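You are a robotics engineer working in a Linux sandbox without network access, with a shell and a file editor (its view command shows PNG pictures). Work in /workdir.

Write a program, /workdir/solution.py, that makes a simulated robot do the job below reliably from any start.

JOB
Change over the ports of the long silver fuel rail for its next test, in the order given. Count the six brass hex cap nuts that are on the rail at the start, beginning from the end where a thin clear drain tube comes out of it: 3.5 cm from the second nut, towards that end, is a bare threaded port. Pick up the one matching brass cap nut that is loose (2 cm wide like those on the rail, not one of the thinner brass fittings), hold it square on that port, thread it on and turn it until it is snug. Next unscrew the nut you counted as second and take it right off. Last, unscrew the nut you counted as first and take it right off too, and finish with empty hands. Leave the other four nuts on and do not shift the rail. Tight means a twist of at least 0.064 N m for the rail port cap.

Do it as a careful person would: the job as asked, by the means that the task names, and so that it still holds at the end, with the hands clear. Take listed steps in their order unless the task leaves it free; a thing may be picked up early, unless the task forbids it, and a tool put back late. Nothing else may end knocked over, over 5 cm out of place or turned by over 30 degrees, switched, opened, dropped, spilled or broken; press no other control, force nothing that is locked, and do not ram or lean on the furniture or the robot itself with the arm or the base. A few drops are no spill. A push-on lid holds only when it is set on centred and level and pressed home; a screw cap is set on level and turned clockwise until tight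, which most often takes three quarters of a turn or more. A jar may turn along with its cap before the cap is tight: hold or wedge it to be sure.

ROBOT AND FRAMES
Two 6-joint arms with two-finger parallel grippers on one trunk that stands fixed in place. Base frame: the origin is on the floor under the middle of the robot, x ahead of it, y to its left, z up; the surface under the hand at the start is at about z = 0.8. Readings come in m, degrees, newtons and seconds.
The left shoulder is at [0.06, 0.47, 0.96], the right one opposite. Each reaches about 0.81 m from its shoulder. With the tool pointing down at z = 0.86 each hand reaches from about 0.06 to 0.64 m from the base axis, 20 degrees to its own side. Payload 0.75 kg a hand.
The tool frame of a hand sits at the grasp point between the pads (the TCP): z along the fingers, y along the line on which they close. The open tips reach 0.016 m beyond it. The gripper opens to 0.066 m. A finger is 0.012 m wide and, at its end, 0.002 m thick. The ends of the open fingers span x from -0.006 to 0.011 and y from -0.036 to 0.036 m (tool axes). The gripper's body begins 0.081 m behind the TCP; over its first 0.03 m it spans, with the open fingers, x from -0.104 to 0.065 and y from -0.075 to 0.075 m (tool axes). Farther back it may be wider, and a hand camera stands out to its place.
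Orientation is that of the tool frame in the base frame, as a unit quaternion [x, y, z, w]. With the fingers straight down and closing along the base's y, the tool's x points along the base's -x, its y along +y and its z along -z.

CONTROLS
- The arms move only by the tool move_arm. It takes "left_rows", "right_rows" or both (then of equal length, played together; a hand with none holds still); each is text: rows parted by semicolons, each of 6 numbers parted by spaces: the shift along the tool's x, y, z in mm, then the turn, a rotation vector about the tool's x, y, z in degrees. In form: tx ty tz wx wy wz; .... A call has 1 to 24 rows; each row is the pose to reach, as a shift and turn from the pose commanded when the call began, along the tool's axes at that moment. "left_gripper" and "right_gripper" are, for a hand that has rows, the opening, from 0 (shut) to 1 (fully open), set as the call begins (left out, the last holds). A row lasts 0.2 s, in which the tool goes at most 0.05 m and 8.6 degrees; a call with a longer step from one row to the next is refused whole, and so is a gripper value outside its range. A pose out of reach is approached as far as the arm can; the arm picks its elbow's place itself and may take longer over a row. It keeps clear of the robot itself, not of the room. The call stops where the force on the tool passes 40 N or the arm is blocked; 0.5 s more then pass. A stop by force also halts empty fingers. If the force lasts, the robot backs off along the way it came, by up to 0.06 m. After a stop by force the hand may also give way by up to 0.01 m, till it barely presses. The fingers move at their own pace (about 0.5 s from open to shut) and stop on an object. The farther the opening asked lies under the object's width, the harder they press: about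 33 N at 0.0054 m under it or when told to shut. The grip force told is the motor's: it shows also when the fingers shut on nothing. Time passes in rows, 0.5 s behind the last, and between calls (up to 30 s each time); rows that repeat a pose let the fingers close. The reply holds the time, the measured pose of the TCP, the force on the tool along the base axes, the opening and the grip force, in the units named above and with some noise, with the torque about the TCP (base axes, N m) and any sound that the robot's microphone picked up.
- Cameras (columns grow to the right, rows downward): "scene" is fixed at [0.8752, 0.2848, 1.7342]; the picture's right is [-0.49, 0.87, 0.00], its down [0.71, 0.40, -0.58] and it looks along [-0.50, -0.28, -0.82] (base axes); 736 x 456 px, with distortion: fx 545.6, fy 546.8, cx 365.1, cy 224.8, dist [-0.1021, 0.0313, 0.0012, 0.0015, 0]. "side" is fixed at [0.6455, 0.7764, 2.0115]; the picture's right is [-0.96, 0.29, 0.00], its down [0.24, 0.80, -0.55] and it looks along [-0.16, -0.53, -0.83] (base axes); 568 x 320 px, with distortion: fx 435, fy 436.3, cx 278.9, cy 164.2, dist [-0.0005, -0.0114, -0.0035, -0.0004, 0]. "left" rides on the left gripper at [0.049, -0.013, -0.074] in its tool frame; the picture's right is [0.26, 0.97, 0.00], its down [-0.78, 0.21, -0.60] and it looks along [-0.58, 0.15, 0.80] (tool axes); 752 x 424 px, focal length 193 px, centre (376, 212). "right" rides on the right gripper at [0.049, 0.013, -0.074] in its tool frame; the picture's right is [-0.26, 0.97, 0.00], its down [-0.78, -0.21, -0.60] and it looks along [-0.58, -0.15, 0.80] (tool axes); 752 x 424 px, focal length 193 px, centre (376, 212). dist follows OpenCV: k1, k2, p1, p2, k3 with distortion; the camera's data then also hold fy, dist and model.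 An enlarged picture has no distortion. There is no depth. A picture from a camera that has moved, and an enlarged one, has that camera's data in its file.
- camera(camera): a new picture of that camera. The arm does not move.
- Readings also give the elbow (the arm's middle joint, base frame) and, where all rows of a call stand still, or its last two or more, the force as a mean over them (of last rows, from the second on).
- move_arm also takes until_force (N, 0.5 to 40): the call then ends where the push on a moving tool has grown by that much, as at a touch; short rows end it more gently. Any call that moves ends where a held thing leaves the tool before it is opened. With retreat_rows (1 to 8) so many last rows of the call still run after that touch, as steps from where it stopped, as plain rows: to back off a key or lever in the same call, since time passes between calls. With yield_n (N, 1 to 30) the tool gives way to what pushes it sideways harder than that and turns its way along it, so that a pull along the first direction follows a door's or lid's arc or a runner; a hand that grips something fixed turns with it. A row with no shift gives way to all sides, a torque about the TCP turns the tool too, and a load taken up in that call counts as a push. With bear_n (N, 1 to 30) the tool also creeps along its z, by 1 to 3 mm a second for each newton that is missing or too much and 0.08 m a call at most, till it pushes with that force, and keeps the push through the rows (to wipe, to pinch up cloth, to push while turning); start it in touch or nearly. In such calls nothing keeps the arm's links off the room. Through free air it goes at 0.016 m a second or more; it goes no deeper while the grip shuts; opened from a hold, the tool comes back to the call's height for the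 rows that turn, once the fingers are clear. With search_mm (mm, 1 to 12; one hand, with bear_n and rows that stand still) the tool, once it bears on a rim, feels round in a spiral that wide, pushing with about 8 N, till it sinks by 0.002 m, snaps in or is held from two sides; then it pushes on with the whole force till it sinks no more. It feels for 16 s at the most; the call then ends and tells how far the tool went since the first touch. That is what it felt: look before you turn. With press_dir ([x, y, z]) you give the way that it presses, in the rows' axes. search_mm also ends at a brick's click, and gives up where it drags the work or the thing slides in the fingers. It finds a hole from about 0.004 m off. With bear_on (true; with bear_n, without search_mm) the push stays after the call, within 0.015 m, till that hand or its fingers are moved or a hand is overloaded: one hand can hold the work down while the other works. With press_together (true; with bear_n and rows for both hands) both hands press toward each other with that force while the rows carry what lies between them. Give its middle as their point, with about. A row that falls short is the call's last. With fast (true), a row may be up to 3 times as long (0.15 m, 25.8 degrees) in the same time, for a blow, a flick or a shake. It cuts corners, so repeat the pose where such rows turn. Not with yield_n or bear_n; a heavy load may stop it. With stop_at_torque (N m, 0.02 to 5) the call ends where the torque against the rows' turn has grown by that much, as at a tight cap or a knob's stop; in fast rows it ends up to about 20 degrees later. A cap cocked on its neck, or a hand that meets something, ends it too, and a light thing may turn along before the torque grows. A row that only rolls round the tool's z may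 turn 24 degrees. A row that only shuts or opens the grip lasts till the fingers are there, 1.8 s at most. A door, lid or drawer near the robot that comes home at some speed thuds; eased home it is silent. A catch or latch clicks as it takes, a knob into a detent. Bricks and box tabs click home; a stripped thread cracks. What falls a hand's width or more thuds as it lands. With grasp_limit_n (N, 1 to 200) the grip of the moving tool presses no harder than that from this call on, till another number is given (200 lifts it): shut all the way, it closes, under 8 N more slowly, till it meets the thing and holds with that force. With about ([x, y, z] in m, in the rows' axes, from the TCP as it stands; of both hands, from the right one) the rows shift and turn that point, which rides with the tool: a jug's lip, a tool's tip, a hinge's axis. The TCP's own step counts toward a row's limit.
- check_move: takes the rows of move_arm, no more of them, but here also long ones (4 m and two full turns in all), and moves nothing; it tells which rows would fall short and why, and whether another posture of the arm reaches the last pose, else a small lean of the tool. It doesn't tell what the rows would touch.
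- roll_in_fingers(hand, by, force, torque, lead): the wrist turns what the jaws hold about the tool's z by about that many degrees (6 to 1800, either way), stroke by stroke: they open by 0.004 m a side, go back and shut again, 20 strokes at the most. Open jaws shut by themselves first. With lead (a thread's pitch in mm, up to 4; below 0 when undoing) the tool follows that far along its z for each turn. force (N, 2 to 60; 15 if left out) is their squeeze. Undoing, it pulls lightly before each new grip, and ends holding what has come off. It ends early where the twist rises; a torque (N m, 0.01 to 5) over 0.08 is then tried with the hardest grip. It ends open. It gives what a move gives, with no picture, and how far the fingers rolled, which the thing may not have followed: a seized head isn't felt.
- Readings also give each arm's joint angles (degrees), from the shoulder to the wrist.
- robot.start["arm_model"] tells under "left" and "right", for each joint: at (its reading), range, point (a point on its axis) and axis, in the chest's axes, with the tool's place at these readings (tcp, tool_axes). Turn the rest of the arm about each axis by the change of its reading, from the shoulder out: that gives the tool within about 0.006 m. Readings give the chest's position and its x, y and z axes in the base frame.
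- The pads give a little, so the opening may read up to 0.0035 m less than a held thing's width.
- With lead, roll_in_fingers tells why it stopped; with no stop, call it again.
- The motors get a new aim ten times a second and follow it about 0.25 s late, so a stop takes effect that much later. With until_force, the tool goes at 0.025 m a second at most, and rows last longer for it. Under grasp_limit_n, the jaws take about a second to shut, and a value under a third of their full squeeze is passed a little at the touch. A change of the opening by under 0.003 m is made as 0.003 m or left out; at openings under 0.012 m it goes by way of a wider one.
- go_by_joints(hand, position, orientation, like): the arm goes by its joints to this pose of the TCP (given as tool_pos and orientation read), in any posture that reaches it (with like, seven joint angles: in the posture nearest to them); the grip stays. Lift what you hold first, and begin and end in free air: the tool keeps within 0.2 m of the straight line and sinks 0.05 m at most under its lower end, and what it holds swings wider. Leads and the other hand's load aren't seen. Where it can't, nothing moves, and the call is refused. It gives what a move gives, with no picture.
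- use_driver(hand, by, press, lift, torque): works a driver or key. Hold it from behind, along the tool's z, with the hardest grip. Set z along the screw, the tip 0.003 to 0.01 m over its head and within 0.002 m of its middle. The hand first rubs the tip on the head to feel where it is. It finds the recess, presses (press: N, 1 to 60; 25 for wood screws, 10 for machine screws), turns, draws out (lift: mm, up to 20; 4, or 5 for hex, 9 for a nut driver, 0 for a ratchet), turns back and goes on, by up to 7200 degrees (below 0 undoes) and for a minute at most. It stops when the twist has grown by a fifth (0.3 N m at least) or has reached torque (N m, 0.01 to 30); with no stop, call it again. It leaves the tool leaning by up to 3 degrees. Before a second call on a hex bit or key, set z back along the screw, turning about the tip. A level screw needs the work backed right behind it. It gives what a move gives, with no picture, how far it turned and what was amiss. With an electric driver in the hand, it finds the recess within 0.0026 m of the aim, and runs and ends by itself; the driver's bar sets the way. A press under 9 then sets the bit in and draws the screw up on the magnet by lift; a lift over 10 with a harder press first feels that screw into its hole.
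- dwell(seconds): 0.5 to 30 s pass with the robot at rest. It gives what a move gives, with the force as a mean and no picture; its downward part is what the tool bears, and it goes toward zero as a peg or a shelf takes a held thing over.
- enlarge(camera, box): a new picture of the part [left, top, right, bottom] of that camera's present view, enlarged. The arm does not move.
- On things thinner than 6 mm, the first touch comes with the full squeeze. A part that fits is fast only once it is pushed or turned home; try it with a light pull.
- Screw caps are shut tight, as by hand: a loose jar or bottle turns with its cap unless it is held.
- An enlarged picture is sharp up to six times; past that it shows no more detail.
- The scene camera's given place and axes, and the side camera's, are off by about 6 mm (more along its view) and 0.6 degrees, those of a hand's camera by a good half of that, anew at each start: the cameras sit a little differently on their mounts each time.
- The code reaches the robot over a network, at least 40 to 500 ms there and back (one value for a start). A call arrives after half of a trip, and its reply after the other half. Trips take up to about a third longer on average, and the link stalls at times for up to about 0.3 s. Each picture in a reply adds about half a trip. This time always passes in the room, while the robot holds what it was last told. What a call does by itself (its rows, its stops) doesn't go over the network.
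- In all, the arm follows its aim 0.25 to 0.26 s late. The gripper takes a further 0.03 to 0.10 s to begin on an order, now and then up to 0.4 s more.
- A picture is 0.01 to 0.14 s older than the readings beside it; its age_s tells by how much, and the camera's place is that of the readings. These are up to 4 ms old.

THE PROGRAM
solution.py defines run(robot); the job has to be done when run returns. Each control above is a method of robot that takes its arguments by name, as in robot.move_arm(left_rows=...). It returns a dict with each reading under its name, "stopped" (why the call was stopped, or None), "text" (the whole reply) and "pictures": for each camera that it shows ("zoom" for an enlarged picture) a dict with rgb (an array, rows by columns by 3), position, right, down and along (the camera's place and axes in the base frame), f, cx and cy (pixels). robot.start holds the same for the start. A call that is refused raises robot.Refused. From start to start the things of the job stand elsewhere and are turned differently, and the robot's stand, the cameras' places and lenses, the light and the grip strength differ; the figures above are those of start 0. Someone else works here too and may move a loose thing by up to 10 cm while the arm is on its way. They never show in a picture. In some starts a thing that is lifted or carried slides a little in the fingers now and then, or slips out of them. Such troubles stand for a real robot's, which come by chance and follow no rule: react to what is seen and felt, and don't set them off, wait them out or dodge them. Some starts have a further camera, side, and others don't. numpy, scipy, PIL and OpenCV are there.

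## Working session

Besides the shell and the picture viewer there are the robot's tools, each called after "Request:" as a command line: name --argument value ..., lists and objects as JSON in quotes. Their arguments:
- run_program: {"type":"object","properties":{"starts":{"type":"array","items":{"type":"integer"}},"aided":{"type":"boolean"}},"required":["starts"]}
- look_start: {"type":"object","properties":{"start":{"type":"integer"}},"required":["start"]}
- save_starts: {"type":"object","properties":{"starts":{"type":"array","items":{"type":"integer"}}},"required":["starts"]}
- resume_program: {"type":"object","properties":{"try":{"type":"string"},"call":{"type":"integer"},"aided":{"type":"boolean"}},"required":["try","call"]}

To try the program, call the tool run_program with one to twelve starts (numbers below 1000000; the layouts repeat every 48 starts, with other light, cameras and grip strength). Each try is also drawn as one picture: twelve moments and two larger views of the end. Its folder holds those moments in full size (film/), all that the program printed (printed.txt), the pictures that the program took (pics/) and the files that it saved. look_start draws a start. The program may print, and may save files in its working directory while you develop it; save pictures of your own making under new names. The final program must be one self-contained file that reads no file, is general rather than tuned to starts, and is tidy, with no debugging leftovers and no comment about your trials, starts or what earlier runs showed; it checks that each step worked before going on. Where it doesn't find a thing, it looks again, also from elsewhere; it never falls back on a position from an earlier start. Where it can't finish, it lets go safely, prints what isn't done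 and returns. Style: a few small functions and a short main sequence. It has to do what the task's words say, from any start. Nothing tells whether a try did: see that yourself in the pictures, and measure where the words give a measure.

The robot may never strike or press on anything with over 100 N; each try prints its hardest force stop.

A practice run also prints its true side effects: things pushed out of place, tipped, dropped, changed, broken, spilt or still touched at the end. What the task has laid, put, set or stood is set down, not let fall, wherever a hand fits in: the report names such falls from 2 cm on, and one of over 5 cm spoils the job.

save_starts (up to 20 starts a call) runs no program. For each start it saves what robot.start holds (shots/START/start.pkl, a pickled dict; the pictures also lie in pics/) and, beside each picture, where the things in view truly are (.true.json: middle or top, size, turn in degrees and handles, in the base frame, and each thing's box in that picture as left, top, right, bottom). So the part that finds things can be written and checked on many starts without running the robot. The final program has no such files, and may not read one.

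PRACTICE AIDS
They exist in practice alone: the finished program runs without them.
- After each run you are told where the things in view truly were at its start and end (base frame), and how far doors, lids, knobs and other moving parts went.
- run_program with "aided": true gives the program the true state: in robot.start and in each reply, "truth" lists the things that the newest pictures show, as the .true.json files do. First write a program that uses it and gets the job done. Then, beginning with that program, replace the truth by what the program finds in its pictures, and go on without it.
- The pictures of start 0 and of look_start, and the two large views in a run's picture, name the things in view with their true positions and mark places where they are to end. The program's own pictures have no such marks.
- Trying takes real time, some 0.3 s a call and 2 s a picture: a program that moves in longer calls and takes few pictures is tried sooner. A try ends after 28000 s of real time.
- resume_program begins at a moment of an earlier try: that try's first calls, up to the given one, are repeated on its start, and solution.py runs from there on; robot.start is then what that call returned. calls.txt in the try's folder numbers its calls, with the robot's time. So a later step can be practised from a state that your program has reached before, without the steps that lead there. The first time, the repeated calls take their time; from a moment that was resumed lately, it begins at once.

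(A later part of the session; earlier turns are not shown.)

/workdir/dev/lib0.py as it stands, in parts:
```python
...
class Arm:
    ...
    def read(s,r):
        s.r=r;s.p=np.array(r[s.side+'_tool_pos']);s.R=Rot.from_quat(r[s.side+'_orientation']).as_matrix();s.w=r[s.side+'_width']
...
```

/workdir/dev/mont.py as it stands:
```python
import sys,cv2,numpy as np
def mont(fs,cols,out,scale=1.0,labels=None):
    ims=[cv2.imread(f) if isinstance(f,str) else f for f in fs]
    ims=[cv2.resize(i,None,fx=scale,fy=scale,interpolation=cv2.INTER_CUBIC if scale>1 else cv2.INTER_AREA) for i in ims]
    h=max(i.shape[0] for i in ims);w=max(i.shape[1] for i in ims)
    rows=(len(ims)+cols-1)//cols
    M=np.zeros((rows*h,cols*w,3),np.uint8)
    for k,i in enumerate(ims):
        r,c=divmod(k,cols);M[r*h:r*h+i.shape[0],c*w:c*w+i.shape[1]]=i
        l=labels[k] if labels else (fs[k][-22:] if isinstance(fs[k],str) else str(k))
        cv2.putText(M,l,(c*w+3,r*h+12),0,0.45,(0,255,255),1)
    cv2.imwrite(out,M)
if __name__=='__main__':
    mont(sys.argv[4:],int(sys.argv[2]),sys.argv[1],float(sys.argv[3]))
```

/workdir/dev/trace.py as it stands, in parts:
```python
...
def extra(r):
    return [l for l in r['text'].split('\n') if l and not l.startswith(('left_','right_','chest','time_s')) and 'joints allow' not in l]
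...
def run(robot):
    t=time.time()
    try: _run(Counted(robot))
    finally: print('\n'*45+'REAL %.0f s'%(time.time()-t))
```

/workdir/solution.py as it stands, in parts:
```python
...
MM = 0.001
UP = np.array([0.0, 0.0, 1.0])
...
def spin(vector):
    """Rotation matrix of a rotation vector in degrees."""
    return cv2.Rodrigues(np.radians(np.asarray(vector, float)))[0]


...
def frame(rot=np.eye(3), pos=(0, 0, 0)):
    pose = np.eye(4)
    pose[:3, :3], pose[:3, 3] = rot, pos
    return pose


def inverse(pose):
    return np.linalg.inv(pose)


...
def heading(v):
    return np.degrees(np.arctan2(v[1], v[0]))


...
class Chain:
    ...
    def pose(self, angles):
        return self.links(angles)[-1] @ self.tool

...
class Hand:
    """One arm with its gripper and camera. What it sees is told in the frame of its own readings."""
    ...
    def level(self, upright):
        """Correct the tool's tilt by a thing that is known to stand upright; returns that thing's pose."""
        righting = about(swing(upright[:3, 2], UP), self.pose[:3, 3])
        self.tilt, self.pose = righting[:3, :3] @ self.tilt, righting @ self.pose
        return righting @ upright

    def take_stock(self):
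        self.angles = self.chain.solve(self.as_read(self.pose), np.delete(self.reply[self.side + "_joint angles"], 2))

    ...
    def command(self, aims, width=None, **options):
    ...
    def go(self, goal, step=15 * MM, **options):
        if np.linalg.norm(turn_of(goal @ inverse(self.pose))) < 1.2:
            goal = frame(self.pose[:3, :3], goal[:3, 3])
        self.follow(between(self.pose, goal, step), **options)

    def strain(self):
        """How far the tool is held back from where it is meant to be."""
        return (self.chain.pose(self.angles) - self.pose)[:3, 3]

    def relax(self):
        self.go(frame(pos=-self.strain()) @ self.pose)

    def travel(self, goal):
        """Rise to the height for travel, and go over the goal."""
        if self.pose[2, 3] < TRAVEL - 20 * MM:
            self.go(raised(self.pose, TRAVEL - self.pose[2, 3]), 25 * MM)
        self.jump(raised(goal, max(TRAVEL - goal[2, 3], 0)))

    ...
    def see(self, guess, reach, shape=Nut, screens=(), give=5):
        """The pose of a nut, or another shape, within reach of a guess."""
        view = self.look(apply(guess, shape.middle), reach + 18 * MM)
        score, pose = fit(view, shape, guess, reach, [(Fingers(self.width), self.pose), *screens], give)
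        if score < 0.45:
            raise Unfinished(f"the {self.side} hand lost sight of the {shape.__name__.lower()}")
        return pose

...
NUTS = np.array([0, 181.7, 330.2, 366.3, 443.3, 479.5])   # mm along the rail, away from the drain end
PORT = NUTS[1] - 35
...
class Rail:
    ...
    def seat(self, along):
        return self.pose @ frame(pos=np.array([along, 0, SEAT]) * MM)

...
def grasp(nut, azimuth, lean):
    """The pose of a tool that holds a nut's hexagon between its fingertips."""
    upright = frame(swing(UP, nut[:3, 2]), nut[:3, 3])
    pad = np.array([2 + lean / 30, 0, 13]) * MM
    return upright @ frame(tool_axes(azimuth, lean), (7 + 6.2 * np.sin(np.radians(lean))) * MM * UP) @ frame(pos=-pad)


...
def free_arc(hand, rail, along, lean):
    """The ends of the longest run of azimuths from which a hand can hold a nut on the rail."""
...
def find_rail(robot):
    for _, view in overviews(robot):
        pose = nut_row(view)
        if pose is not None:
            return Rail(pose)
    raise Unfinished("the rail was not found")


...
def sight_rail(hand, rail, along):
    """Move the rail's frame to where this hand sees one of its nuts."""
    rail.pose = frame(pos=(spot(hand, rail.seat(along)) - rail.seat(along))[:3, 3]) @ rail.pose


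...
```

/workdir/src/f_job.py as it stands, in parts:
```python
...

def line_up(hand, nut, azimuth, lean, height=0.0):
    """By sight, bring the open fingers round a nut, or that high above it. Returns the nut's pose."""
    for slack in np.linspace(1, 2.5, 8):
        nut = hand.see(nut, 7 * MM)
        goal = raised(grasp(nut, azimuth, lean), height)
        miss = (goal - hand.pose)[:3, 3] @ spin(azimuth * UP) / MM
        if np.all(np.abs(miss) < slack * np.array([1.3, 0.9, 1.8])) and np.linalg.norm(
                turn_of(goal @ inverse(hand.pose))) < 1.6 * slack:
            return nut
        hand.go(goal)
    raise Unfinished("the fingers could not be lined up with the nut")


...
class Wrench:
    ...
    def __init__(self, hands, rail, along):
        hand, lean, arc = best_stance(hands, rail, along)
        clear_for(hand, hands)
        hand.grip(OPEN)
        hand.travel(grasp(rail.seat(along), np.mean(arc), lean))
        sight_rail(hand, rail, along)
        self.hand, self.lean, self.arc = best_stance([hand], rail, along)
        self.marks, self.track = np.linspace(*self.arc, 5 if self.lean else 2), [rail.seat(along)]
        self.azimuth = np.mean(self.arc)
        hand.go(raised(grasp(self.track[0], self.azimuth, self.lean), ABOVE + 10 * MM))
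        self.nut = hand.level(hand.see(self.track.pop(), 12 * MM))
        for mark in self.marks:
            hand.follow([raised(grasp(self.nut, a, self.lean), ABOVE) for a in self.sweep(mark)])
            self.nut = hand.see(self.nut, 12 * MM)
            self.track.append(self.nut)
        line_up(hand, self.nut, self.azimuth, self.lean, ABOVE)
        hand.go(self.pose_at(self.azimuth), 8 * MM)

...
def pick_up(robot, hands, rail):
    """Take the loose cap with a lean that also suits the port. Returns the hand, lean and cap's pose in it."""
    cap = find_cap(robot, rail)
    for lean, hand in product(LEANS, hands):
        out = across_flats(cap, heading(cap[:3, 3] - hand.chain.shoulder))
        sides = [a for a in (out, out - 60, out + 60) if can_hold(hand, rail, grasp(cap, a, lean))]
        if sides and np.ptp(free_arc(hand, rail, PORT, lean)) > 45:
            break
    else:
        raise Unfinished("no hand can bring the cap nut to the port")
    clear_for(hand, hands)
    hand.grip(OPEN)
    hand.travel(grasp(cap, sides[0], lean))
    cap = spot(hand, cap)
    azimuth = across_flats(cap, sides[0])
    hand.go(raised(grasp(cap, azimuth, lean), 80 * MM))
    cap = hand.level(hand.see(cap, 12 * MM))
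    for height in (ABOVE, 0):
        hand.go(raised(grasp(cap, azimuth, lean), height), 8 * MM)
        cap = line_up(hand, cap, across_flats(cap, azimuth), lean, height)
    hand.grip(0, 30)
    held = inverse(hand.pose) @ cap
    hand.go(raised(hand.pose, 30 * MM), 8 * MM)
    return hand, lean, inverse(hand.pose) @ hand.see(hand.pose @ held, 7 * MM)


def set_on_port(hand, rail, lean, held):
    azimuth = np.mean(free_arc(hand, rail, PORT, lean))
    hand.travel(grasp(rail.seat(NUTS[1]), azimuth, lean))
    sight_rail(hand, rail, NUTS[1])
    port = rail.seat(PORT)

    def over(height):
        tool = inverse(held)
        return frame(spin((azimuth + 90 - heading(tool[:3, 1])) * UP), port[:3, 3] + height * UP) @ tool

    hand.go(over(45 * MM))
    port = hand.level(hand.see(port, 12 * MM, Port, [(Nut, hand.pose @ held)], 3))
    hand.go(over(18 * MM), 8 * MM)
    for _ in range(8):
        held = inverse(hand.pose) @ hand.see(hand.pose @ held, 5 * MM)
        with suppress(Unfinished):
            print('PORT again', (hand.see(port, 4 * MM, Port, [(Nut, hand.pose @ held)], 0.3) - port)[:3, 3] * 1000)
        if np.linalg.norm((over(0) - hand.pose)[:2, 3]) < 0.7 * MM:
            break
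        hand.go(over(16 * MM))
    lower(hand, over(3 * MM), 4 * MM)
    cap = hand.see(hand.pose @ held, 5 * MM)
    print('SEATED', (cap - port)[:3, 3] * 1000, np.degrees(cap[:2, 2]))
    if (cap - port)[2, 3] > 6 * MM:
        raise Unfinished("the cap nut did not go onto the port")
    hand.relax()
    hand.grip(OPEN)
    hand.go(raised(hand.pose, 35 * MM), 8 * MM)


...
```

```bash
cd /workdir && grep -v '^$' runs/011_start28/printed.txt | head -52 | cut -c1-170; python3 dev/mont.py dev/m.png 3 0.6 runs/011_start28/ov00{09,31,33,36,39,44}.jpg 2>&1 | tail -1; ls runs/011_start28
```

```text
   2 l t3 [ 351.6  469.5 1042.3] az 0 strain [ 0.3 -0.4  0.3] F [14.1, -0.4, 4.6] Tz 0.02 w 65.9 0.0  
   3   fit Fingers 0.99 [ 352.9  470.3 1043.4] tilt [-1.6 -0. ] yaw 0.4 d [1.3 0.8 1.1] 
   5 r t7 [ 351.3 -468.9 1042.5] az -0 strain [0.9 0.3 0.6] F [13.2, 0.7, 5.2] Tz -0.06 w 65.9 0.1  
   6   fit Fingers 0.99 [ 352.4 -468.1 1043.4] tilt [-1.8 -0.3] yaw 0.0 d [1.1 0.8 0.9] 
>> pick_up []
>> find_cap []
   9   fit Nut 0.25 [ 429.2 -125.7  823.2] tilt [-0.2  0.5] yaw -12.8 d [30.5 11.5 23.2] 
  10   fit Nut 0.61 [353.8 -91.2 815.9] tilt [0.4 0.2] yaw -14.8 d [16.   7.8 15.9] 
  11 l t12 [ 350.8  469.9 1042. ] az -0 strain [ 1.1 -0.8  0.6] F [4.9, -0.6, -1.1] Tz 0.01 w 25.4 0.0  
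  12 l t14 [331.6 -90.7 989.7] az -45 strain [ 20.3 559.8  52.9] F [-9.2, 23.0, -3.3] Tz 0.05 w 25.4 0.1  
>> spot []
  14   fit Nut 0.76 [ 352.2 -115.4  804.1] tilt [-3.1  1.2] yaw -16.8 d [ 0.1 -0.7  4.1] tool [ 74.8  -5.  172.8] ax [-30.1  -0.8]
  15 l t18 [ 340.8 -108.3  908.8] az -47 strain [-2.1  0.3 -3. ] F [1.8, -5.4, 7.1] Tz 0.14 w 25.4 0.0  
  16   fit Nut 0.75 [ 337.1 -113.5  803.8] tilt [0.6 0.3] yaw -17.5 d [-4.9 -2.   1. ] tool [59.2 -5.9 86.8] ax [-35.2   0.4]
  17 l t21 [ 332.2 -109.   850.9] az -47 strain [ 0.5 -0.2 -3.1] F [2.7, -4.9, 5.6] Tz 0.23 w 25.4 0.1  
>> line_up [-47.543, 35.0, 0.024]
  18   fit Nut 0.79 [ 335.5 -113.8  802.5] tilt [ 0.4 -0.1] yaw -18.7 d [-2.7 -0.8 -1.2] tool [23.3 -1.5 42.7] ax [-35.7   0.9]
  19 l t23 [ 331.7 -108.6  820.7] az -47 strain [ 1.1 -1.8  1.8] F [-6.5, 18.5, 6.1] Tz 0.24 w 25.4 0.0  
>> line_up [-48.669, 35.0, 0.0]
  20   fit Nut 0.76 [ 334.9 -113.9  801.9] tilt [0.4 0.2] yaw -18.7 d [-0.5 -0.1 -0.6] tool [ 5.6 -1.6 18.9] ax [-34.6   1.4]
  21 l t25 [ 333.2 -112.4  825. ] az -49 strain [-0.2  0.4  1.8] F [7.9, -23.8, -7.2] Tz 0.16 w 25.4 0.2  
  22   fit Nut 0.72 [ 335.2 -113.5  801.1] tilt [ 0.6 -0.3] yaw -18.9 d [ 0.3  0.4 -0.8] tool [12.1  1.  20.7] ax [-36.2  -0.1]
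  23 l t27 [ 332.3 -110.2  825.1] az -49 strain [-0.3  0.7  0.9] F [8.5, -24.7, -7.1] Tz 0.23 w 25.4 0.1  
  24   fit Nut 0.76 [ 334.6 -113.9  802.1] tilt [ 0.7 -0.2] yaw -18.6 d [-0.6 -0.4  0.9] tool [ 9.9 -0.5 21.3] ax [-36.1  -0.2]
  25 l t29 [ 332.4 -109.4  825.1] az -49 strain [-0.4 -0.1  0.9] F [8.3, -22.4, -0.8] Tz 0.19 w 16.2 32.4  
  26 l t30 [ 332.9 -109.4  852.1] az -49 strain [-0.9 -0.1  3.9] F [-0.5, 2.0, -9.6] Tz -0.15 w 16.2 32.9  
  27   fit Nut 0.78 [ 336.  -112.7  829. ] tilt [-0.1 -0.8] yaw -17.4 d [ 1.   1.1 -0. ] tool [ 9.6  0.4 21.5] ax [-35.8  -1.1]
>> set_on_port [35.0]
  28 l t33 [ 333.  -110.3 1002.2] az -49 strain [-1.   0.8  1.7] F [0.0, 0.6, -9.3] Tz -0.08 w 16.2 33.1  
  29 l t35 [552.9  -8.8 980.8] az -42 strain [-220.9 -100.7   23.1] F [-24.3, 23.7, -7.3] Tz 0.0 w 16.2 32.5  
>> spot []
  31   fit Nut 0.82 [577.4 -35.8 868.4] tilt [-0.5 -1.7] yaw -3.4 d [-2.2  2.3  0.4] tool [ 32.2  -3.8 113.6] ax [-34.5  -1.6]
  32 l t38 [573.4  -0.  936. ] az -42 strain [-0.8 -0.9  1.1] F [-1.6, 0.0, 4.9] Tz 0.01 w 16.2 33.0  
  33   fit Port 0.88 [574.9  -6.6 870.6] tilt [ 0.1 -0.4] yaw -29.4 d [-1.2 -2.5  1.5] tool [33.7 -2.5 56.4] ax [-36.   -1.4]
  34 l t40 [570.   -5.4 914.4] az -42 strain [ 0.7  0.6 -1.6] F [5.1, -5.3, 6.3] Tz -0.01 w 16.2 32.5  
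  35   fit Nut 0.76 [573.4  -8.7 891.4] tilt [-0.1  0.6] yaw -10.4 d [-0.1  0.1  0. ] tool [ 9.7  0.4 21.4] ax [-35.7  -1.1]
  36   fit Port 0.86 [574.7  -7.1 870.7] tilt [-0.1  0.1] yaw -29.4 d [-0.3 -0.1  0. ] tool [22.   2.9 38. ] ax [-36.   -1.4]
PORT again [-0.3 -0.1  0. ]
  37 l t42 [571.8  -3.3 906.7] az -42 strain [ 0.6 -0.   1.4] F [-6.5, 5.2, 4.0] Tz 0.03 w 16.2 32.8  
  38   fit Nut 0.76 [575.   -6.6 883.7] tilt [0.5 0.5] yaw -11.5 d [-0.1 -0.1 -0. ] tool [ 9.8  0.2 21.4] ax [-35.8  -0.6]
  39   fit Port 0.82 [574.3  -7.1 870.3] tilt [ 0. -0.] yaw -29.4 d [-0.7 -0.1 -0.4] tool [17.8 -0.3 32.1] ax [-35.9  -1.3]
PORT again [-0.7 -0.1 -0.4]
>> lower [0.004]
  40 l t45 [571.5  -4.3 904.3] az -42 strain [0.8 0.3 1.8] F [-6.3, 6.2, 3.8] Tz 0.01 w 16.2 33.0  
  41 l t46 [572.7  -4.3 902.4] az -42 strain [-0.3  0.7  0.7] F [12.4, -11.7, 9.5] Tz 0.07 w 16.2 33.4  
  42 l t47 [572.6  -4.9 902.8] az -42 strain [-1.3  1.6 -2.7] F [17.3, -13.8, -1.7] Tz 0.01 w 16.2 33.3  
  43 l t48 [571.   -5.2 903.1] az -42 strain [-0.6  2.9 -6. ] F [27.8, -25.3, 1.1] Tz 0.01 w 16.2 33.2  
  44   fit Nut 0.76 [574.5  -8.7 880.1] tilt [-0.2  0.9] yaw -11.4 d [ 0. -0. -0.] tool [ 9.7  0.2 21.4] ax [-35.9  -0.5]
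SEATED [-0.5 -1.6  9.5] [-0.2  0.9]
REAL 56 s
Traceback (most recent call last):
calls.txt
film
film.png
ov0003.jpg
ov0006.jpg
ov0009.jpg
ov0010.jpg
ov0014.jpg
ov0016.jpg
ov0018.jpg
ov0020.jpg
ov0022.jpg
ov0024.jpg
ov0027.jpg
ov0031.jpg
ov0033.jpg
ov0035.jpg
ov0036.jpg
ov0038.jpg
ov0039.jpg
ov0044.jpg
pics
printed.txt
solution.py
```

```bash
cd /workdir && python3 - <<'EOF'
s=open('src/f_job.py').read()
s=s.replace("hand.travel(grasp(rail.seat(NUTS[1]), azimuth, lean))","hover(hand, rail.seat(NUTS[1]), azimuth, lean)")
s=s.replace("hand.travel(grasp(rail.seat(along), np.mean(arc), lean))","hover(hand, rail.seat(along), np.mean(arc), lean)")
s=s.replace("hand.travel(grasp(cap, sides[0], lean))","hover(hand, cap, sides[0], lean)")
s=s.replace('''def line_up(''','''def hover(hand, nut, azimuth, lean):
    """Go high over a nut, leaning enough for the camera to see it past the fingers."""
    hand.travel(grasp(nut, azimuth, max(lean, 22)))


def line_up(''')
open('src/f_job.py','w').write(s)
s=open('dev/trace.py').read()
s=s.replace("print('\\n'*45+'REAL","print(' '*1500+'REAL")
open('dev/trace.py','w').write(s)
EOF
cat > dev/e9.py <<'EOF'
def run(robot):
    hands = [Hand(robot, side) for side in ("left", "right")]
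    rail = find_rail(robot)
    hand, lean, held = pick_up(robot, hands, rail)
    azimuth = np.mean(free_arc(hand, rail, PORT, lean))
    hover(hand, rail.seat(NUTS[1]), azimuth, lean)
    sight_rail(hand, rail, NUTS[1])
    port = rail.seat(PORT)
    def over(height,d=(0,0)):
        tool = inverse(held)
        return frame(spin((azimuth + 90 - heading(tool[:3, 1])) * UP), port[:3, 3] + np.r_[d,height]*MM) @ tool
    hand.go(over(45))
    port = hand.level(hand.see(port, 12 * MM, Port, [(Nut, hand.pose @ held)], 3))
    def rep(tag):
        nonlocal held
        cap=hand.see(hand.pose @ held, 5 * MM);held=inverse(hand.pose)@cap
        p2=port
        with suppress(Unfinished): p2=hand.see(port, 3 * MM, Port, [(Nut, cap)], 0.3)
        print('###',tag,(cap-port)[:3,3]*1000,(cap-p2)[:3,3]*1000,'tilt',np.degrees(cap[:2,2]),'strain',hand.strain()*1000,'held',held[:3,3]*1000)
        return (cap-port)[2,3]*1000
    hand.go(over(18),8*MM);rep('18')
    played=False
    for d in ((0,0),(0,0),(0,0),(.7,0),(0,.7),(-1.2,0),(0,-1.2)):
        hand.go(over(13.5,d),3*MM)
        for _ in range(6):
            if np.linalg.norm((over(0,d) - hand.pose)[:2, 3]) < 0.5 * MM: break
            hand.go(over(min(12.5,(hand.pose-over(0))[2,3]*1000),d))
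        rep('hover')
        hand.go(over(7,d),2*MM);z=rep('down')
        hand.go(over(z-4,d),2*MM);z=rep('down2')
        if z<6 and not played:
            played=True;hand.relax()
            for e in ((6,0),(-12,0),(6,6),(0,-12),(0,6)):
                hand.go(frame(pos=np.r_[e,0]*MM)@hand.pose);rep('play %s'%(e,))
        hand.relax()
    for d in ((2,0),(0,2.5),(-2,-1)):
        hand.go(over(14,d),3*MM);hand.go(over(12,d));rep('pre search')
        hand.command([hand.aim]*2,bear_n=3,search_mm=4,press_dir=(-hand.pose[2,:3]).tolist());print('###',extra(hand.reply),hand.reply['time_s'])
        rep('searched');hand.take_stock();hand.aim=hand.chain.pose(hand.angles+hand.lead)
        for _ in range(3): hand.go(over(16),3*MM)
        rep('up')
EOF
cat src/[a-f]_*.py dev/e9.py dev/trace.py > solution.py
```

```text
(no output)
```

Request:
run_program --starts '[15,28]' --aided true

```text
start 15: the program ran to its end; ended at 190 s after 188 calls; force stops 0; side effects: rail cap is still touched; picture: runs/012_start15/film.png
truly, at the start (base frame, m): fuel rail assembly middle [0.45, 0.045, 0.844], turned -179.0 degrees; rail port cap middle [0.364, 0.161, 0.879], turned -179.0 degrees; rail port cap middle [0.363, 0.197, 0.879], turned -179.0 degrees; rail port cap middle [0.374, -0.169, 0.879], turned -179.0 degrees; rail port cap middle [0.369, 0.012, 0.879], turned -179.0 degrees; rail port cap middle [0.361, 0.274, 0.879], turned -179.0 degrees; holder drain tube middle [0.427, 0.077, 0.845]; rail port cap middle [0.359, 0.31, 0.879], turned -179.0 degrees; rail port cap middle [0.3, 0.0, 0.811], turned -90.0 degrees; rail drain tube middle [0.205, -0.282, 0.841]; small centring ring middle [0.684, 0.121, 0.807], turned -90.0 degrees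; drilled centring ring middle [0.689, -0.095, 0.807], turned -90.0 degrees; two-clip lead housing middle [0.651, 0.316, 0.808], turned -179.0 degrees; large centring ring middle [0.683, 0.018, 0.807], turned -90.0 degrees
truly, at the end (base frame, m): fuel rail assembly middle [0.45, 0.045, 0.844], turned -179.0 degrees; rail port cap middle [0.372, -0.022, 0.895], turned -110.0 degrees; rail port cap middle [0.369, 0.012, 0.879], turned -179.0 degrees; holder drain tube middle [0.427, 0.077, 0.845]; rail port cap middle [0.374, -0.169, 0.879], turned -179.0 degrees; rail port cap middle [0.364, 0.161, 0.879], turned -179.0 degrees; rail port cap middle [0.363, 0.197, 0.879], turned -179.0 degrees; rail port cap middle [0.359, 0.31, 0.879], turned -179.0 degrees; rail port cap middle [0.361, 0.274, 0.879], turned -179.0 degrees; rail drain tube middle [0.205, -0.282, 0.841]; large centring ring middle [0.683, 0.018, 0.807], turned -90.0 degrees; drilled centring ring middle [0.689, -0.095, 0.807], turned -90.0 degrees; small centring ring middle [0.684, 0.121, 0.807], turned -90.0 degrees; crocodile clip middle [0.635, 0.527, 0.804], turned -90.0 degrees; clip jaw lever middle [0.635, 0.54, 0.804], turned to -0.0 degrees (shut 0.0, open 26.0); two-clip lead middle [0.655, 0.427, 0.802]
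truly, parts that move: clip jaw lever turns from 0 (shut) to 26 (open) degrees: -0 at the start, -0 to -0 on the way, -0 at the end; clip jaw lever turns from 0 (shut) to 26 (open) degrees: -0 at the start, -0 to -0 on the way, -0 at the end; socket latch button slides from 0 (shut) to 4 (open) mm: -0 at the start, -0 to -0 on the way, -0 at the end; test key slides from 0 (shut) to 2 (open) mm: -0 at the start, -0 to -0 on the way, -0 at the end; power key slides from 0 (shut) to 2 (open) mm: -0 at the start, -0 to -0 on the way, -0 at the end; clip jaw lever turns from 0 (shut) to 26 (open) degrees: -0 at the start, -0 to -0 on the way, -0 at the end
3.6 -29.3 875.7] tilt [-0.8 -0.4] yaw 24.7 d [0.1 0.  0. ] tool [ 2.6  0.  17.4] ax [-6.8 -0.4]
 183   fit Port 0.80 [375.1 -25.5 866.5] tilt [-0.  0.] yaw -27.3 d [-1.3 -0.5 -0.2] tool [-0.1  1.1 27.1] ax [-7.6 -0.9]
### searched [-2.9 -4.3  9. ] [-1.5 -3.7  9.3] tilt [-0.8 -0.4] strain [ 0.6  4.3 16.9] held [ 2.6  0.  17.4]
 184 r t187 [377.1 -25.7 893.6] az 56 strain [-0.4  1.2  6.7] F [-15.1, -19.0, 4.3] Tz 0.04 w 16.0 33.2  
 185 r t188 [377.6 -25.8 894.3] az 56 strain [-1.3  2.5 12.6] F [-7.3, -11.8, -4.2] Tz 0.05 w 16.0 33.0  
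 186 r t190 [378.2 -25.2 898.4] az 56 strain [-2.8  3.3 14.5] F [-1.6, -2.9, -7.5] Tz 0.04 w 16.0 32.9  
 187   fit Nut 0.71 [377.7 -26.  881. ] tilt [0.7 0.8] yaw 26.1 d [-0.1 -0.1  0.1] tool [ 2.7  0.1 17.2] ax [-6.8 -0.5]
 188   fit Port 0.87 [375.8 -25.7 865.7] tilt [0.2 0. ] yaw -27.3 d [-0.7 -0.7 -1. ] tool [ 5.1  1.8 32.4] ax [-5.9 -0.4]
### up [ 1.2 -1.  14.3] [ 1.9 -0.3 15.3] tilt [0.7 0.8] strain [-2.8  3.3 14.5] held [ 2.7  0.1 17.2]
                                                                                                                                                                                                                                                                                                                                                                                                                                                                                                                                                                                                                                                                                                                                                                                                                                                                                                                                                                                                                                                                                                                                                                                                                                                                                                                                                                                                                                                                                                                                                            REAL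 353 s

start 28: the program ran to its end; ended at 223 s after 187 calls; force stops 12, the hardest at 40 N; side effects: rail cap is still touched; picture: runs/012_start28/film.png
truly, at the start (base frame, m): fuel rail assembly middle [0.498, -0.061, 0.844], turned 0.0 degrees; rail port cap middle [0.35, -0.1, 0.811], turned -90.0 degrees; holder drain tube middle [0.521, -0.094, 0.845]; rail port cap middle [0.579, 0.151, 0.879], turned 0.0 degrees; rail port cap middle [0.581, -0.179, 0.879], turned 0.0 degrees; rail port cap middle [0.581, -0.215, 0.879], turned 0.0 degrees; rail port cap middle [0.58, -0.03, 0.879], turned 0.0 degrees; rail port cap middle [0.582, -0.292, 0.879], turned 0.0 degrees; rail port cap middle [0.582, -0.328, 0.879], turned 0.0 degrees
truly, at the end (base frame, m): fuel rail assembly middle [0.498, -0.061, 0.844], turned 0.0 degrees; rail port cap middle [0.585, 0.004, 0.891], turned -85.0 degrees; rail port cap middle [0.58, -0.03, 0.879], turned 0.0 degrees; holder drain tube middle [0.521, -0.094, 0.845]; rail port cap middle [0.579, 0.151, 0.879], turned 0.0 degrees; small centring ring middle [0.734, 0.021, 0.807], turned -90.0 degrees; rail port cap middle [0.581, -0.179, 0.879], turned 0.0 degrees; large centring ring middle [0.733, -0.082, 0.807], turned -90.0 degrees; rail port cap middle [0.581, -0.215, 0.879], turned 0.0 degrees; short cap screw middle [0.789, 0.046, 0.808], turned -90.0 degrees; short cap screw middle [0.807, 0.047, 0.808], turned -90.0 degrees; two-clip lead housing middle [0.701, 0.216, 0.808], turned -179.0 degrees; short cap screw middle [0.827, 0.05, 0.808], turned -90.0 degrees; drilled centring ring middle [0.739, -0.195, 0.807], turned -90.0 degrees; A15 lead housing middle [0.738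, 0.222, 0.808], turned -180.0 degrees; rail port cap middle [0.582, -0.292, 0.879], turned 0.0 degrees
truly, parts that move: clip jaw lever turns from 0 (shut) to 26 (open) degrees: -0 at the start, -0 to -0 on the way, -0 at the end; clip jaw lever turns from 0 (shut) to 26 (open) degrees: -0 at the start, -0 to -0 on the way, -0 at the end; socket latch button slides from 0 (shut) to 4 (open) mm: -0 at the start, -0 to -0 on the way, -0 at the end; test key slides from 0 (shut) to 2 (open) mm: -0 at the start, -0 to -0 on the way, -0 at the end
.9  -8.5 869. ] tilt [ 0. -0.] yaw -29.4 d [-4.6 -1.3 -1. ] tool [14.4  0.8 18.2] ax [-44.8   0. ]
### searched [-5.  -2.   4.1] [-5.  -2.   4.1] tilt [-0.4  0.6] strain [-0.  0.  0.] held [10.7  0.  14.8]
 183 l t219 [569.1  -7.5 897.6] az -42 strain [4.4 1.9 6.4] F [-22.9, 20.3, -5.2] Tz -0.07 w 16.0 32.9  ['stops so far: 12, the hardest at 40 N']
 184 l t220 [576.7  -4.8 905.1] az -42 strain [1.2 1.2 5.4] F [-21.4, 19.9, -0.3] Tz -0.03 w 16.0 32.7  ['stops so far: 12, the hardest at 40 N']
 185 l t221 [573.7  -6.  901. ] az -42 strain [1.  1.6 8.4] F [18.1, -17.5, 0.6] Tz 0.05 w 16.0 33.0  ['stops so far: 12, the hardest at 40 N']
 186   fit Nut 0.69 [575.7  -7.7 882.9] tilt [-0.3  0.3] yaw -11.2 d [ 0.  0. -0.] tool [10.7  0.1 14.8] ax [-43.7   0.1]
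 187   fit Port 0.75 [571.4  -9.  871.4] tilt [0.2 0.3] yaw -29.4 d [-4.  -1.7  1.4] tool [20.4 -3.7 21.5] ax [-44.    0.4]
### up [ 0.2 -0.5 12.9] [ 4.2  1.3 11.5] tilt [-0.3  0.3] strain [1.  1.6 8.4] held [10.7  0.1 14.8]
                                                                                                                                                                                                                                                                                                                                                                                                                                                                                                                                                                                                                                                                                                                                                                                                                                                                                                                                                                                                                                                                                                                                                                                                                                                                                                                                                                                                                                                                                                                                                            REAL 295 s
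```

```bash
cd /workdir && for s in 15 28; do echo $s; grep -E '^###|Port|rror' runs/012_start$s/printed.txt | sed -E 's/^ *[0-9]+ +fit Port ([0-9.]+).*/\1/' | tr '\n' ' ' | sed 's/### /\n/g' | cut -c1-420; echo; done
```

```text
15
0.91 0.85 
18 [ 1.3 -0.1 19.4] [ 1.8  0.6 18.9] tilt [-0.3 -1.1] strain [-1.2  0.1 -3.2] held [ 0.9 -0.1 18. ] 0.91 
hover [ 0.2  0.7 12.2] [ 0.5  1.4 11.9] tilt [-0.4 -1.1] strain [-1.2 -0.3 -1.9] held [ 0.9 -0.1 18. ] 0.85 
down [-0.1  0.1 10.1] [0.4 1.3 9.9] tilt [-0.4 -0.7] strain [-1.  -0.1 -5.1] held [ 0.9 -0.2 18. ] 0.85 
down2 [ 0.2  0.4 10.2] [0.6 1.6 9.9] tilt [-0.3 -0.3] strain [-1.1 -0.3 -9.1] held [ 1.1 -0.2 17.9] 0.80 
hover [-0.   0.   9.7] [ 1.   0.5 10. ] tilt [-0.  -0.2] strain [-0.6 -1.5 -2.7] held [ 1.1 -0.1 17.9] 0.78 
down [ 1.3 -0.9  9.9] [1.8 0.1 9.7] tilt [-0.  -0.3] strain [-1.8 -0.5 -5.6] held [ 1.1 -0.  17.9] 0.78 
down2 [ 1.6 -0.8 10.1] [2.  0.3 9.8] tilt [ 0.  -0.2] strain [-3.5  0.3 -9.8] held [ 1.1 -0.1 17.9] 0.81 
hover [-0.3 -0.4  8.9] [-0.1  0.3  8.2] tilt [0.5 0.4] strain [-1.1  0.7 -0.3] held [ 1.1 -0.  17.9] 0.77 
down [-0.4 -0.5  6.6] [-0.1  0.2  6.1] tilt [0.6 0.4] strain [-0.9  1.   0.1] held [ 1.1 -0.1 17.9] 0.78 
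down2 [-0.6 -1.   3.5] [-0.2 -0.2  3.3] tilt [0. 0.] strain [-0.5  1.9 -0.8] held [ 1.1 -0.1 17.9] 0.83 
play (6, 0) [ 0.2 -0.3  3.6] [0.1 0.  3.4] tilt [0.6 0.4] strain [ 5.1 -0.8 -0.2] held [ 1.1 -0.1 18. ] 0.83 
play (-12, 0) [-1.1 -1.3  3.5] [-0.5 -0.4  4.7] tilt [-0.1 -0.5] strain [-5.4  0.4 -0. ] held [ 1.1 -0.  17.9] 0.80 
play (6, 6) [-0.1  0.1  7.6] [0.  0.4 6.7] tilt [1.9 2.1] strain [-1.   4.4 -4.1] held [ 1.7  0.1 17.9] 0.81 
play (0, -12) [-1.  -1.1  2.8] [-0.3 -0.1  3.2] tilt [ 0.2 -0.3] strain [ 0.2 -5.9  0.9] held [ 1.6  0.1 17.7] 0.79 
play (0, 6) [-0.9 -0.7  3.6] [-0.4  0.1  3.3] tilt [0.2 0.6] strain [ 0.2 -0.5  0.1] held [ 1.6 -0.1 17.7] 0.88 
hover [ 0.6 -0.4 12.3] [ 1.   0.3 12.8] tilt [0.4 0.6] strain [-0.4 -0.7  1.5] held [ 1.6 -0.1 17.6] 0.82 
down [ 0.7 -0.6 10.4] [1.  0.2 9.9] tilt [0.3 0.6] strain [-0.5 -0.3 -2. ] held [ 1.6 -0.1 17.7] 0.80 
down2 [ 0.5 -0.6 10. ] [1.2 0.5 9.8] tilt [0.6 0.5] strain [-0.4  0.1 -5.6] held [ 1.6 -0.1 17.7] 0.86 
hover [-0.2  0.8 10.1] [-1.3  2.3 10. ] tilt [0.2 0.7] strain [-4.3  1.6 -0.8] held [ 1.6 -0.1 17.7] 0.83 
down [-2.   2.  10.2] [-1.8  2.7 10. ] tilt [0.2 0.8] strain [-2.4  0.1 -3.9] held [ 1.7 -0.1 17.7] 0.81 
down2 [-1.9  2.2 10.1] [-1.4  3.1  9.9] tilt [0.1 0.7] strain [-0.5 -1.7 -7.7] held [ 1.7 -0.1 17.6] 0.83 
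hover [-1.3 -0.4 12.7] [-0.9  0.2 12.7] tilt [0.3 0.8] strain [-0.2 -0.3  0.1] held [ 1.6 -0.1 17.6] 0.87 
down [-1.   0.1 10.1] [-0.5  1.1 10. ] tilt [0.2 0.8] strain [-0.5 -0.6 -3. ] held [ 1.6 -0.1 17.6] 0.82 
down2 [-0.7  0.4  9.7] [-0.4  1.5  9.9] tilt [0.  0.6] strain [-1.  -1.2 -6.6] held [ 1.6 -0.1 17.7] 0.82 
hover [ 0.1 -0.9 11.8] [ 0.6  0.  12.2] tilt [ 0.1 -0.3] strain [-1.4  0.2  0.1] held [ 1.6 -0.  17.7] 0.75 
down [-0.7 -1.2  3.5] [-0.2 -0.3  3.4] tilt [0.  0.1] strain [-0.5  0.3  3.2] held [ 1.5 -0.1 18. ] 0.84 
down2 [-0.5 -0.9  3. ] [-0.1 -0.2  3.2] tilt [0.  0.1] strain [ 0.   0.1 -0.3] held [ 1.5 -0.1 18. ] 0.86 
pre search [ 1.9 -0.1 13.6] [ 2.8  1.5 13.9] tilt [ 0.4 -0.1] strain [-0.1  0.2  0.6] held [ 1.5  0.  18. ] 
['the right tool went since the first touch: [0.0029, 0.0013, -0.0005]'] 136.9 0.86 
searched [4.9 1.7 9.3] [5.7 2.9 9.4] tilt [1.7 1.2] strain [-3.  -1.6  5. ] held [ 2.1  0.  17.8] 0.89 
up [-4.3 -1.  11.1] [-3.3 -0.6 11.9] tilt [1.1 1.2] strain [ 2.2 -1.7 18.5] held [ 2.2  0.  17.7] 0.91 
pre search [-0.7  1.8 11.9] [-0.3  2.3 12.6] tilt [-0.2  0.3] strain [ 1.2 -1.8 15.5] held [ 2.2  0.1 17.8] 
['the right tool went since the first touch: [0.0006, -0.0026, -0.0072]', 'stopped in row 2 (right hand): it sank and bears again, or is held from two sides; the commanded pose is now the measured one'] 158.0 0.86 
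searched [-1.  -0.3  2.4] [-0.1 -0.1  3. ] tilt [0.4 0.2] strain [-0. -0. -0.] held [ 2.6  0.1 17.6] 0.88 
up [ 1.1  0.3 19. ] [ 2.5  0.3 20.5] tilt [-0.1  0.7] strain [-0.1  0.6 13.7] held [ 2.6 -0.  17.6] 0.89 
pre search [-2.7 -0.7 14.6] [-2.1 -0.7 14.7] tilt [-0.2  0.4] strain [ 0.3  0.4 11.3] held [ 2.7  0.1 17.4] 
['the right tool went since the first touch: [-0.001, -0.0049, 0.0]'] 185.0 0.80 
searched [-2.9 -4.3  9. ] [-1.5 -3.7  9.3] tilt [-0.8 -0.4] strain [ 0.6  4.3 16.9] held [ 2.6  0.  17.4] 0.87 
up [ 1.2 -1.  14.3] [ 1.9 -0.3 15.3] tilt [0.7 0.8] strain [-2.8  3.3 14.5] held [ 2.7  0.1 17.2] 

28
0.88 0.78 
18 [ 0.7 -0.3 16.4] [ 1.6 -0.6 15.8] tilt [0.8 0.8] strain [-0.7  0.1 -0.9] held [ 9.   0.  20.8] 0.83 
hover [-1.3  0.   2.9] [-0.3  0.2  3. ] tilt [-0.2  0.1] strain [-0.9  2.7  8.3] held [ 8.8  0.1 20.7] 0.82 
down [-1.2  0.4  2.7] [-0.2  0.2  2.9] tilt [0.1 0.1] strain [ 0.2  2.4 12.6] held [ 8.8  0.1 20.7] 0.80 
down2 [-0.6  0.   2.6] [-0.2  0.1  2.9] tilt [0.2 0.1] strain [0.7 2.3 8.8] held [ 8.8  0.  20.5] 0.82 
play (6, 0) [-1.5  0.4  2.9] [-0.3  0.2  3. ] tilt [-0.2  0.1] strain [-0.  0.  0.] held [10.2 -0.  17.3] 0.86 
play (-12, 0) [-2.1 -0.1  6.9] [-0.4 -0.   6.9] tilt [-0.4  0.3] strain [-0.  0.  0.] held [ 9.6  0.  17.9] 0.80 
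play (6, 6) [-1.4  0.5  2.9] [-0.  -0.   3.1] tilt [0.6 0.2] strain [5.  5.4 3.9] held [ 9.6 -0.  17.9] 0.83 
play (0, -12) [-0.9 -0.   3. ] [-0.2 -0.1  3.2] tilt [ 1.  -0.2] strain [-0.  0.  0.] held [ 9.9 -0.  17.5] 0.84 
play (0, 6) [-2.4  1.1  5.9] [-0.6  0.6  6. ] tilt [0.1 0.4] strain [-0.  0.  0.] held [ 9.9  0.  17.4] 0.80 
hover [-1.1  0.2  5.8] [ 0.  -0.   6.2] tilt [1. 0.] strain [ 4.6 -2.  -3.1] held [ 9.9  0.  17.4] 0.77 
down [-0.9  0.4  3. ] [-0.1  0.   3.2] tilt [ 1.3 -0.2] strain [ 5.1 -2.4  0.9] held [ 9.9  0.  17.5] 0.84 
down2 [-1.2 -0.2  6.7] [ 0.1 -0.1  6.6] tilt [-0.1 -0.3] strain [ 6.4 -2.1 -6.9] held [ 9.9  0.1 17.5] 0.80 
hover [-0.9  0.5  2.5] [-0.3  0.2  2.9] tilt [0.1 0.1] strain [ 1.8  3.4 11.4] held [ 9.7 -0.  17. ] 0.80 
down [-1.   0.6  2.8] [-0.3  0.2  2.9] tilt [ 0.  -0.1] strain [ 0. -0.  0.] held [ 9.7 -0.  17. ] 0.80 
down2 [-0.9  0.5  2.8] [-0.3  0.2  3. ] tilt [0.1 0.1] strain [-0.  0.  0.] held [ 9.7 -0.  17. ] 0.79 
hover [ 0.9  0.4 15.5] [ 0.7 -0.3 15.8] tilt [-0.9  0.3] strain [-0.  0.  0.] held [ 9.6  0.  17.1] 0.85 
down [ 1.5 -1.   8.6] [ 2.4 -1.9  9.2] tilt [ 3.1 -3.2] strain [-1.1  1.4 -1. ] held [10.1  0.1 16. ] 0.81 
down2 [ 0.6 -3.  10. ] [ 3.  -2.4  9.8] tilt [ 0.2 -0.1] strain [-1.1  4.4 -6.4] held [10.2  0.1 16. ] 0.78 
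hover [-0.7 -0.1 14.1] [ 1.9  0.4 14.1] tilt [ 2.4 -1.5] strain [ 0.1  1.1 -3.5] held [10.5  0.1 15.3] 0.75 
down [ 0.1 -1.9 10.5] [ 3.5 -0.6  9.8] tilt [-0.   0.4] strain [ 0.2  3.5 -7.1] held [10.5  0.1 15.4] 0.77 
down2 [ 0.1 -2.1 10.7] [ 3.7 -0.6  9.8] tilt [-0.4  1. ] strain [  0.2   6.  -11.1] held [10.5  0.1 15.4] 0.77 
hover [-1.4 -0.4 10.7] [1.7 1.4 9.9] tilt [ 0.4 -0.2] strain [-1.4  1.5  3.2] held [10.6  0.1 15.3] 0.74 
down [-1.1 -0.1 10.2] [2.3 1.  9.8] tilt [ 0.1 -0.2] strain [-1.4  1.6 -0.1] held [10.6  0.1 15.3] 0.72 
down2 [-0.6 -0.7 10.2] [3.  0.5 9.7] tilt [0.2 0.2] strain [-2.   2.3 -4.1] held [10.6  0.1 15.3] 0.77 
hover [-0.9 -1.1 10.2] [ 2.7 -0.1  9.6] tilt [0.3 0.1] strain [3.7 5.6 1.3] held [10.6  0.1 15.3] 0.79 
down [ 0.8 -1.6 10.2] [ 4.  -0.6  9.7] tilt [ 0.3 -0. ] strain [ 2.8  6.  -1.9] held [10.6  0.1 15.3] 0.76 
down2 [ 1.6 -2.6 10. ] [ 5.  -1.1  9.5] tilt [ 1.6 -0.4] strain [ 0.9  7.4 -5.5] held [10.7  0.  14.9] 0.74 
pre search [ 0.4 -1.5 10.9] [4.5 0.5 9.8] tilt [ 0.3 -0. ] strain [1.2 4.7 4.2] held [10.6  0.1 15. ] 
['the left tool went since the first touch: [0.0001, 0.0014, 0.0]', 'stops so far: 11, the hardest at 40 N'] 172.1 0.22 
searched [ 1.1 -1.2 11.3] [ 1.1 -1.2 11.3] tilt [-1.2  0.9] strain [1.  4.1 3.9] held [10.8 -0.  14.8] 0.71 
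up [-3.3 -3.  10.5] [ 0.9 -0.9  9.7] tilt [ 0.6 -0.3] strain [10.1  7.8 16.1] held [10.7 -0.  14.9] 0.73 
pre search [-3.3 -1.7 10.5] [1.2 0.6 9.7] tilt [0.8 0.1] strain [16.5 17.3 21. ] held [10.7  0.  14.9] 
['the left tool went since the first touch: [0.0024, 0.0021, 0.0001]', 'stops so far: 11, the hardest at 40 N'] 200.5 0.21 
searched [ 0.  -0.3 11.1] [ 0.  -0.3 11.1] tilt [-1.   0.7] strain [13.9 15.7 20.5] held [10.7  0.  14.8] 0.71 
up [-3.9 -1.  10.8] [-0.2  0.9  9.8] tilt [ 1.  -0.9] strain [ 6.3  5.4 15.8] held [10.7  0.  14.8] 0.28 
pre search [-5.  -1.6  5.4] [-5.  -1.6  5.4] tilt [ 0.6 -0.4] strain [11.6  6.6 28.8] held [10.6  0.1 14.9] 
['the left tool went since the first touch: [0.0001, 0.0, -0.0001]', 'stops so far: 12, the hardest at 40 N', 'stopped in row 2 (left hand): the force on the tool passed its limit at 40 N (the readings are from after the stop); the commanded pose is now the measured one'] 215.4 0.19 
searched [-5.  -2.   4.1] [-5.  -2.   4.1] tilt [-0.4  0.6] strain [-0.  0.  0.] held [10.7  0.  14.8] 0.75 
up [ 0.2 -0.5 12.9] [ 4.2  1.3 11.5] tilt [-0.3  0.3] strain [1.  1.6 8.4] held [10.7  0.1 14.8] 
```

```bash
cd /workdir && grep -E '^ *[0-9]+ l|###' runs/012_start28/printed.txt | sed -n '12,50p' | cut -c1-260 | sed "s/the commanded pose is now the measured one//; s/(the readings are from after the stop)//"
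```

```text
  30 l t36 [571.8  -0.8 938.2] az -42 strain [ 0.3  0.1 -2.4] F [4.2, -5.4, 6.6] Tz 0.03 w 16.0 32.5  
  32 l t38 [573.1  -4.1 908.6] az -42 strain [-0.7  0.1 -0.9] F [4.8, -4.3, 6.4] Tz -0.03 w 16.0 33.0  
### 18 [ 0.7 -0.3 16.4] [ 1.6 -0.6 15.8] tilt [0.8 0.8] strain [-0.7  0.1 -0.9] held [ 9.   0.  20.8]
  35 l t41 [572.   -2.8 903.2] az -42 strain [-0.6 -1.2  1.6] F [-12.1, 10.5, -2.4] Tz -0.03 w 16.0 32.5 stopped in row 2 (left hand): the force on the tool passed its limit at 40 N ; the commanded pose is now the measured
  36 l t42 [573.5  -5.2 901. ] az -42 strain [-1.4  1.1  2.2] F [-24.3, 23.9, 6.9] Tz -0.02 w 16.2 32.8  ['stops so far: 1, the hardest at 40 N']
  37 l t43 [573.6  -5.9 901.6] az -42 strain [-2.9  2.8  1.6] F [26.2, -24.6, 5.7] Tz 0.04 w 16.0 33.2  ['stops so far: 1, the hardest at 40 N']
  38 l t44 [572.7  -5.1 901.6] az -42 strain [-3.5  3.7  1.6] F [27.0, -26.5, 5.5] Tz -0.06 w 16.0 33.5  ['stops so far: 1, the hardest at 40 N']
  39 l t45 [571.6  -3.7 901.5] az -42 strain [-2.9  3.3  1.7] F [24.0, -22.3, 3.4] Tz -0.03 w 16.0 33.0  ['stops so far: 1, the hardest at 40 N']
  40 l t46 [571.3  -3.6 894.5] az -42 strain [-2.1  2.8  8.7] F [-25.4, 22.8, 4.1] Tz -0.01 w 16.2 32.4  ['stops so far: 1, the hardest at 40 N']
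  41 l t47 [570.9  -4.1 894.9] az -42 strain [-0.9  2.7  8.3] F [19.0, -18.6, 1.0] Tz -0.04 w 16.2 32.7  ['stops so far: 1, the hardest at 40 N']
### hover [-1.3  0.   2.9] [-0.3  0.2  3. ] tilt [-0.2  0.1] strain [-0.9  2.7  8.3] held [ 8.8  0.1 20.7]
  44 l t50 [571.1  -3.8 894.7] az -42 strain [ 0.2  2.4 12.6] F [-28.8, 23.8, 1.4] Tz 0.01 w 16.2 33.6  ['stops so far: 1, the hardest at 40 N']
### down [-1.2  0.4  2.7] [-0.2  0.2  2.9] tilt [0.1 0.1] strain [ 0.2  2.4 12.6] held [ 8.8  0.1 20.7]
  47 l t52 [571.8  -4.2 894.5] az -42 strain [0.7 2.3 8.8] F [8.8, -9.9, 17.6] Tz 0.0 w 16.2 33.2  ['stops so far: 1, the hardest at 40 N']
### down2 [-0.6  0.   2.6] [-0.2  0.1  2.9] tilt [0.2 0.1] strain [0.7 2.3 8.8] held [ 8.8  0.  20.5]
  50 l t55 [571.8  -4.6 893.9] az -42 strain [-0.   0.4  0.6] F [7.5, -7.5, 20.7] Tz 0.04 w 16.2 32.6  ['stops so far: 1, the hardest at 40 N']
  51 l t56 [572.9  -5.8 892.9] az -42 strain [4.9 1.6 1.6] F [22.2, -21.4, 6.1] Tz -0.02 w 16.2 33.2 stopped in row 1 (left hand): the force on the tool passed its limit at 40 N ; 
### play (6, 0) [-1.5  0.4  2.9] [-0.3  0.2  3. ] tilt [-0.2  0.1] strain [-0.  0.  0.] held [10.2 -0.  17.3]
  54 l t58 [571.4  -5.5 897. ] az -42 strain [-10.5  -0.3  -4.1] F [-22.0, 20.6, -3.8] Tz -0.07 w 16.2 33.0 stopped in row 1 (left hand): the force on the tool passed its limit at 40 N ; the commanded pose is now the measu
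### play (-12, 0) [-2.1 -0.1  6.9] [-0.4 -0.   6.9] tilt [-0.4  0.3] strain [-0.  0.  0.] held [ 9.6  0.  17.9]
  57 l t61 [572.4  -4.9 893.1] az -43 strain [5.  5.4 3.9] F [-30.8, 24.7, 1.5] Tz 0.0 w 16.2 33.0  ['stops so far: 3, the hardest at 40 N']
### play (6, 6) [-1.4  0.5  2.9] [-0.  -0.   3.1] tilt [0.6 0.2] strain [5.  5.4 3.9] held [ 9.6 -0.  17.9]
  60 l t64 [573.5  -6.  893. ] az -42 strain [ 3.9 -5.5  4. ] F [20.9, -20.1, 7.6] Tz 0.04 w 16.2 32.8 stopped in row 1 (left hand): the force on the tool passed its limit at 40 N ; the commanded pose is now the measured o
### play (0, -12) [-0.9 -0.   3. ] [-0.2 -0.1  3.2] tilt [ 1.  -0.2] strain [-0.  0.  0.] held [ 9.9 -0.  17.5]
  63 l t66 [571.8  -4.7 895.9] az -42 strain [ 1.7  4.7 -2.9] F [-15.9, 15.8, -5.6] Tz -0.01 w 16.2 32.9 stopped in row 1 (left hand): the force on the tool passed its limit at 40 N ; the commanded pose is now the measured
### play (0, 6) [-2.4  1.1  5.9] [-0.6  0.6  6. ] tilt [0.1 0.4] strain [-0.  0.  0.] held [ 9.9  0.  17.4]
  66 l t68 [572.1  -5.  896.4] az -43 strain [-0.3  0.3 -0.5] F [-13.7, 15.0, -3.1] Tz -0.03 w 16.2 32.8  ['stops so far: 5, the hardest at 40 N']
  67 l t70 [573.5  -6.  892.7] az -43 strain [ 0.3  0.3 10.3] F [1.4, -2.3, 1.9] Tz -0.02 w 16.2 32.6 stopped in row 3 (left hand): the force on the tool passed its limit at 40 N ; the commanded pose is now the measured on
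  68 l t71 [573.5  -5.9 892.7] az -43 strain [ 0.6 -0.1 -0. ] F [-1.6, -0.1, 1.8] Tz 0.0 w 16.2 33.1  ['stops so far: 6, the hardest at 40 N']
  69 l t72 [573.4  -5.8 892.7] az -43 strain [ 1.3 -0.2 -0. ] F [-0.9, 0.1, 1.7] Tz 0.0 w 16.2 33.0  ['stops so far: 6, the hardest at 40 N']
  70 l t73 [573.2  -5.5 894.8] az -43 strain [ 2.3 -0.7 -2.1] F [-28.8, 25.9, -4.0] Tz -0.01 w 16.2 33.1  ['stops so far: 6, the hardest at 40 N']
  71 l t74 [573.1  -5.4 893.1] az -43 strain [ 3.3 -1.3 -0.4] F [-12.1, 12.8, -2.9] Tz -0.03 w 16.2 33.4  ['stops so far: 6, the hardest at 40 N']
  72 l t75 [573.5  -5.5 895. ] az -43 strain [ 3.9 -1.7 -2.3] F [-25.4, 24.3, -4.1] Tz -0.01 w 16.2 33.0  ['stops so far: 6, the hardest at 40 N']
  73 l t76 [573.4  -5.7 895.8] az -43 strain [ 4.6 -2.  -3.1] F [-25.9, 23.8, -3.8] Tz 0.01 w 16.2 33.2  ['stops so far: 6, the hardest at 40 N']
### hover [-1.1  0.2  5.8] [ 0.  -0.   6.2] tilt [1. 0.] strain [ 4.6 -2.  -3.1] held [ 9.9  0.  17.4]
  76 l t79 [573.6  -5.6 893. ] az -43 strain [ 5.1 -2.4  0.9] F [12.9, -11.7, 0.0] Tz -0.02 w 16.2 33.0  ['stops so far: 6, the hardest at 40 N']
### down [-0.9  0.4  3. ] [-0.1  0.   3.2] tilt [ 1.3 -0.2] strain [ 5.1 -2.4  0.9] held [ 9.9  0.  17.5]
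  79 l t82 [572.8  -6.2 896.7] az -42 strain [ 6.4 -2.1 -6.9] F [28.5, -27.0, -1.2] Tz 0.03 w 16.2 33.0  ['stops so far: 6, the hardest at 40 N']
### down2 [-1.2 -0.2  6.7] [ 0.1 -0.1  6.6] tilt [-0.1 -0.3] strain [ 6.4 -2.1 -6.9] held [ 9.9  0.1 17.5]
```

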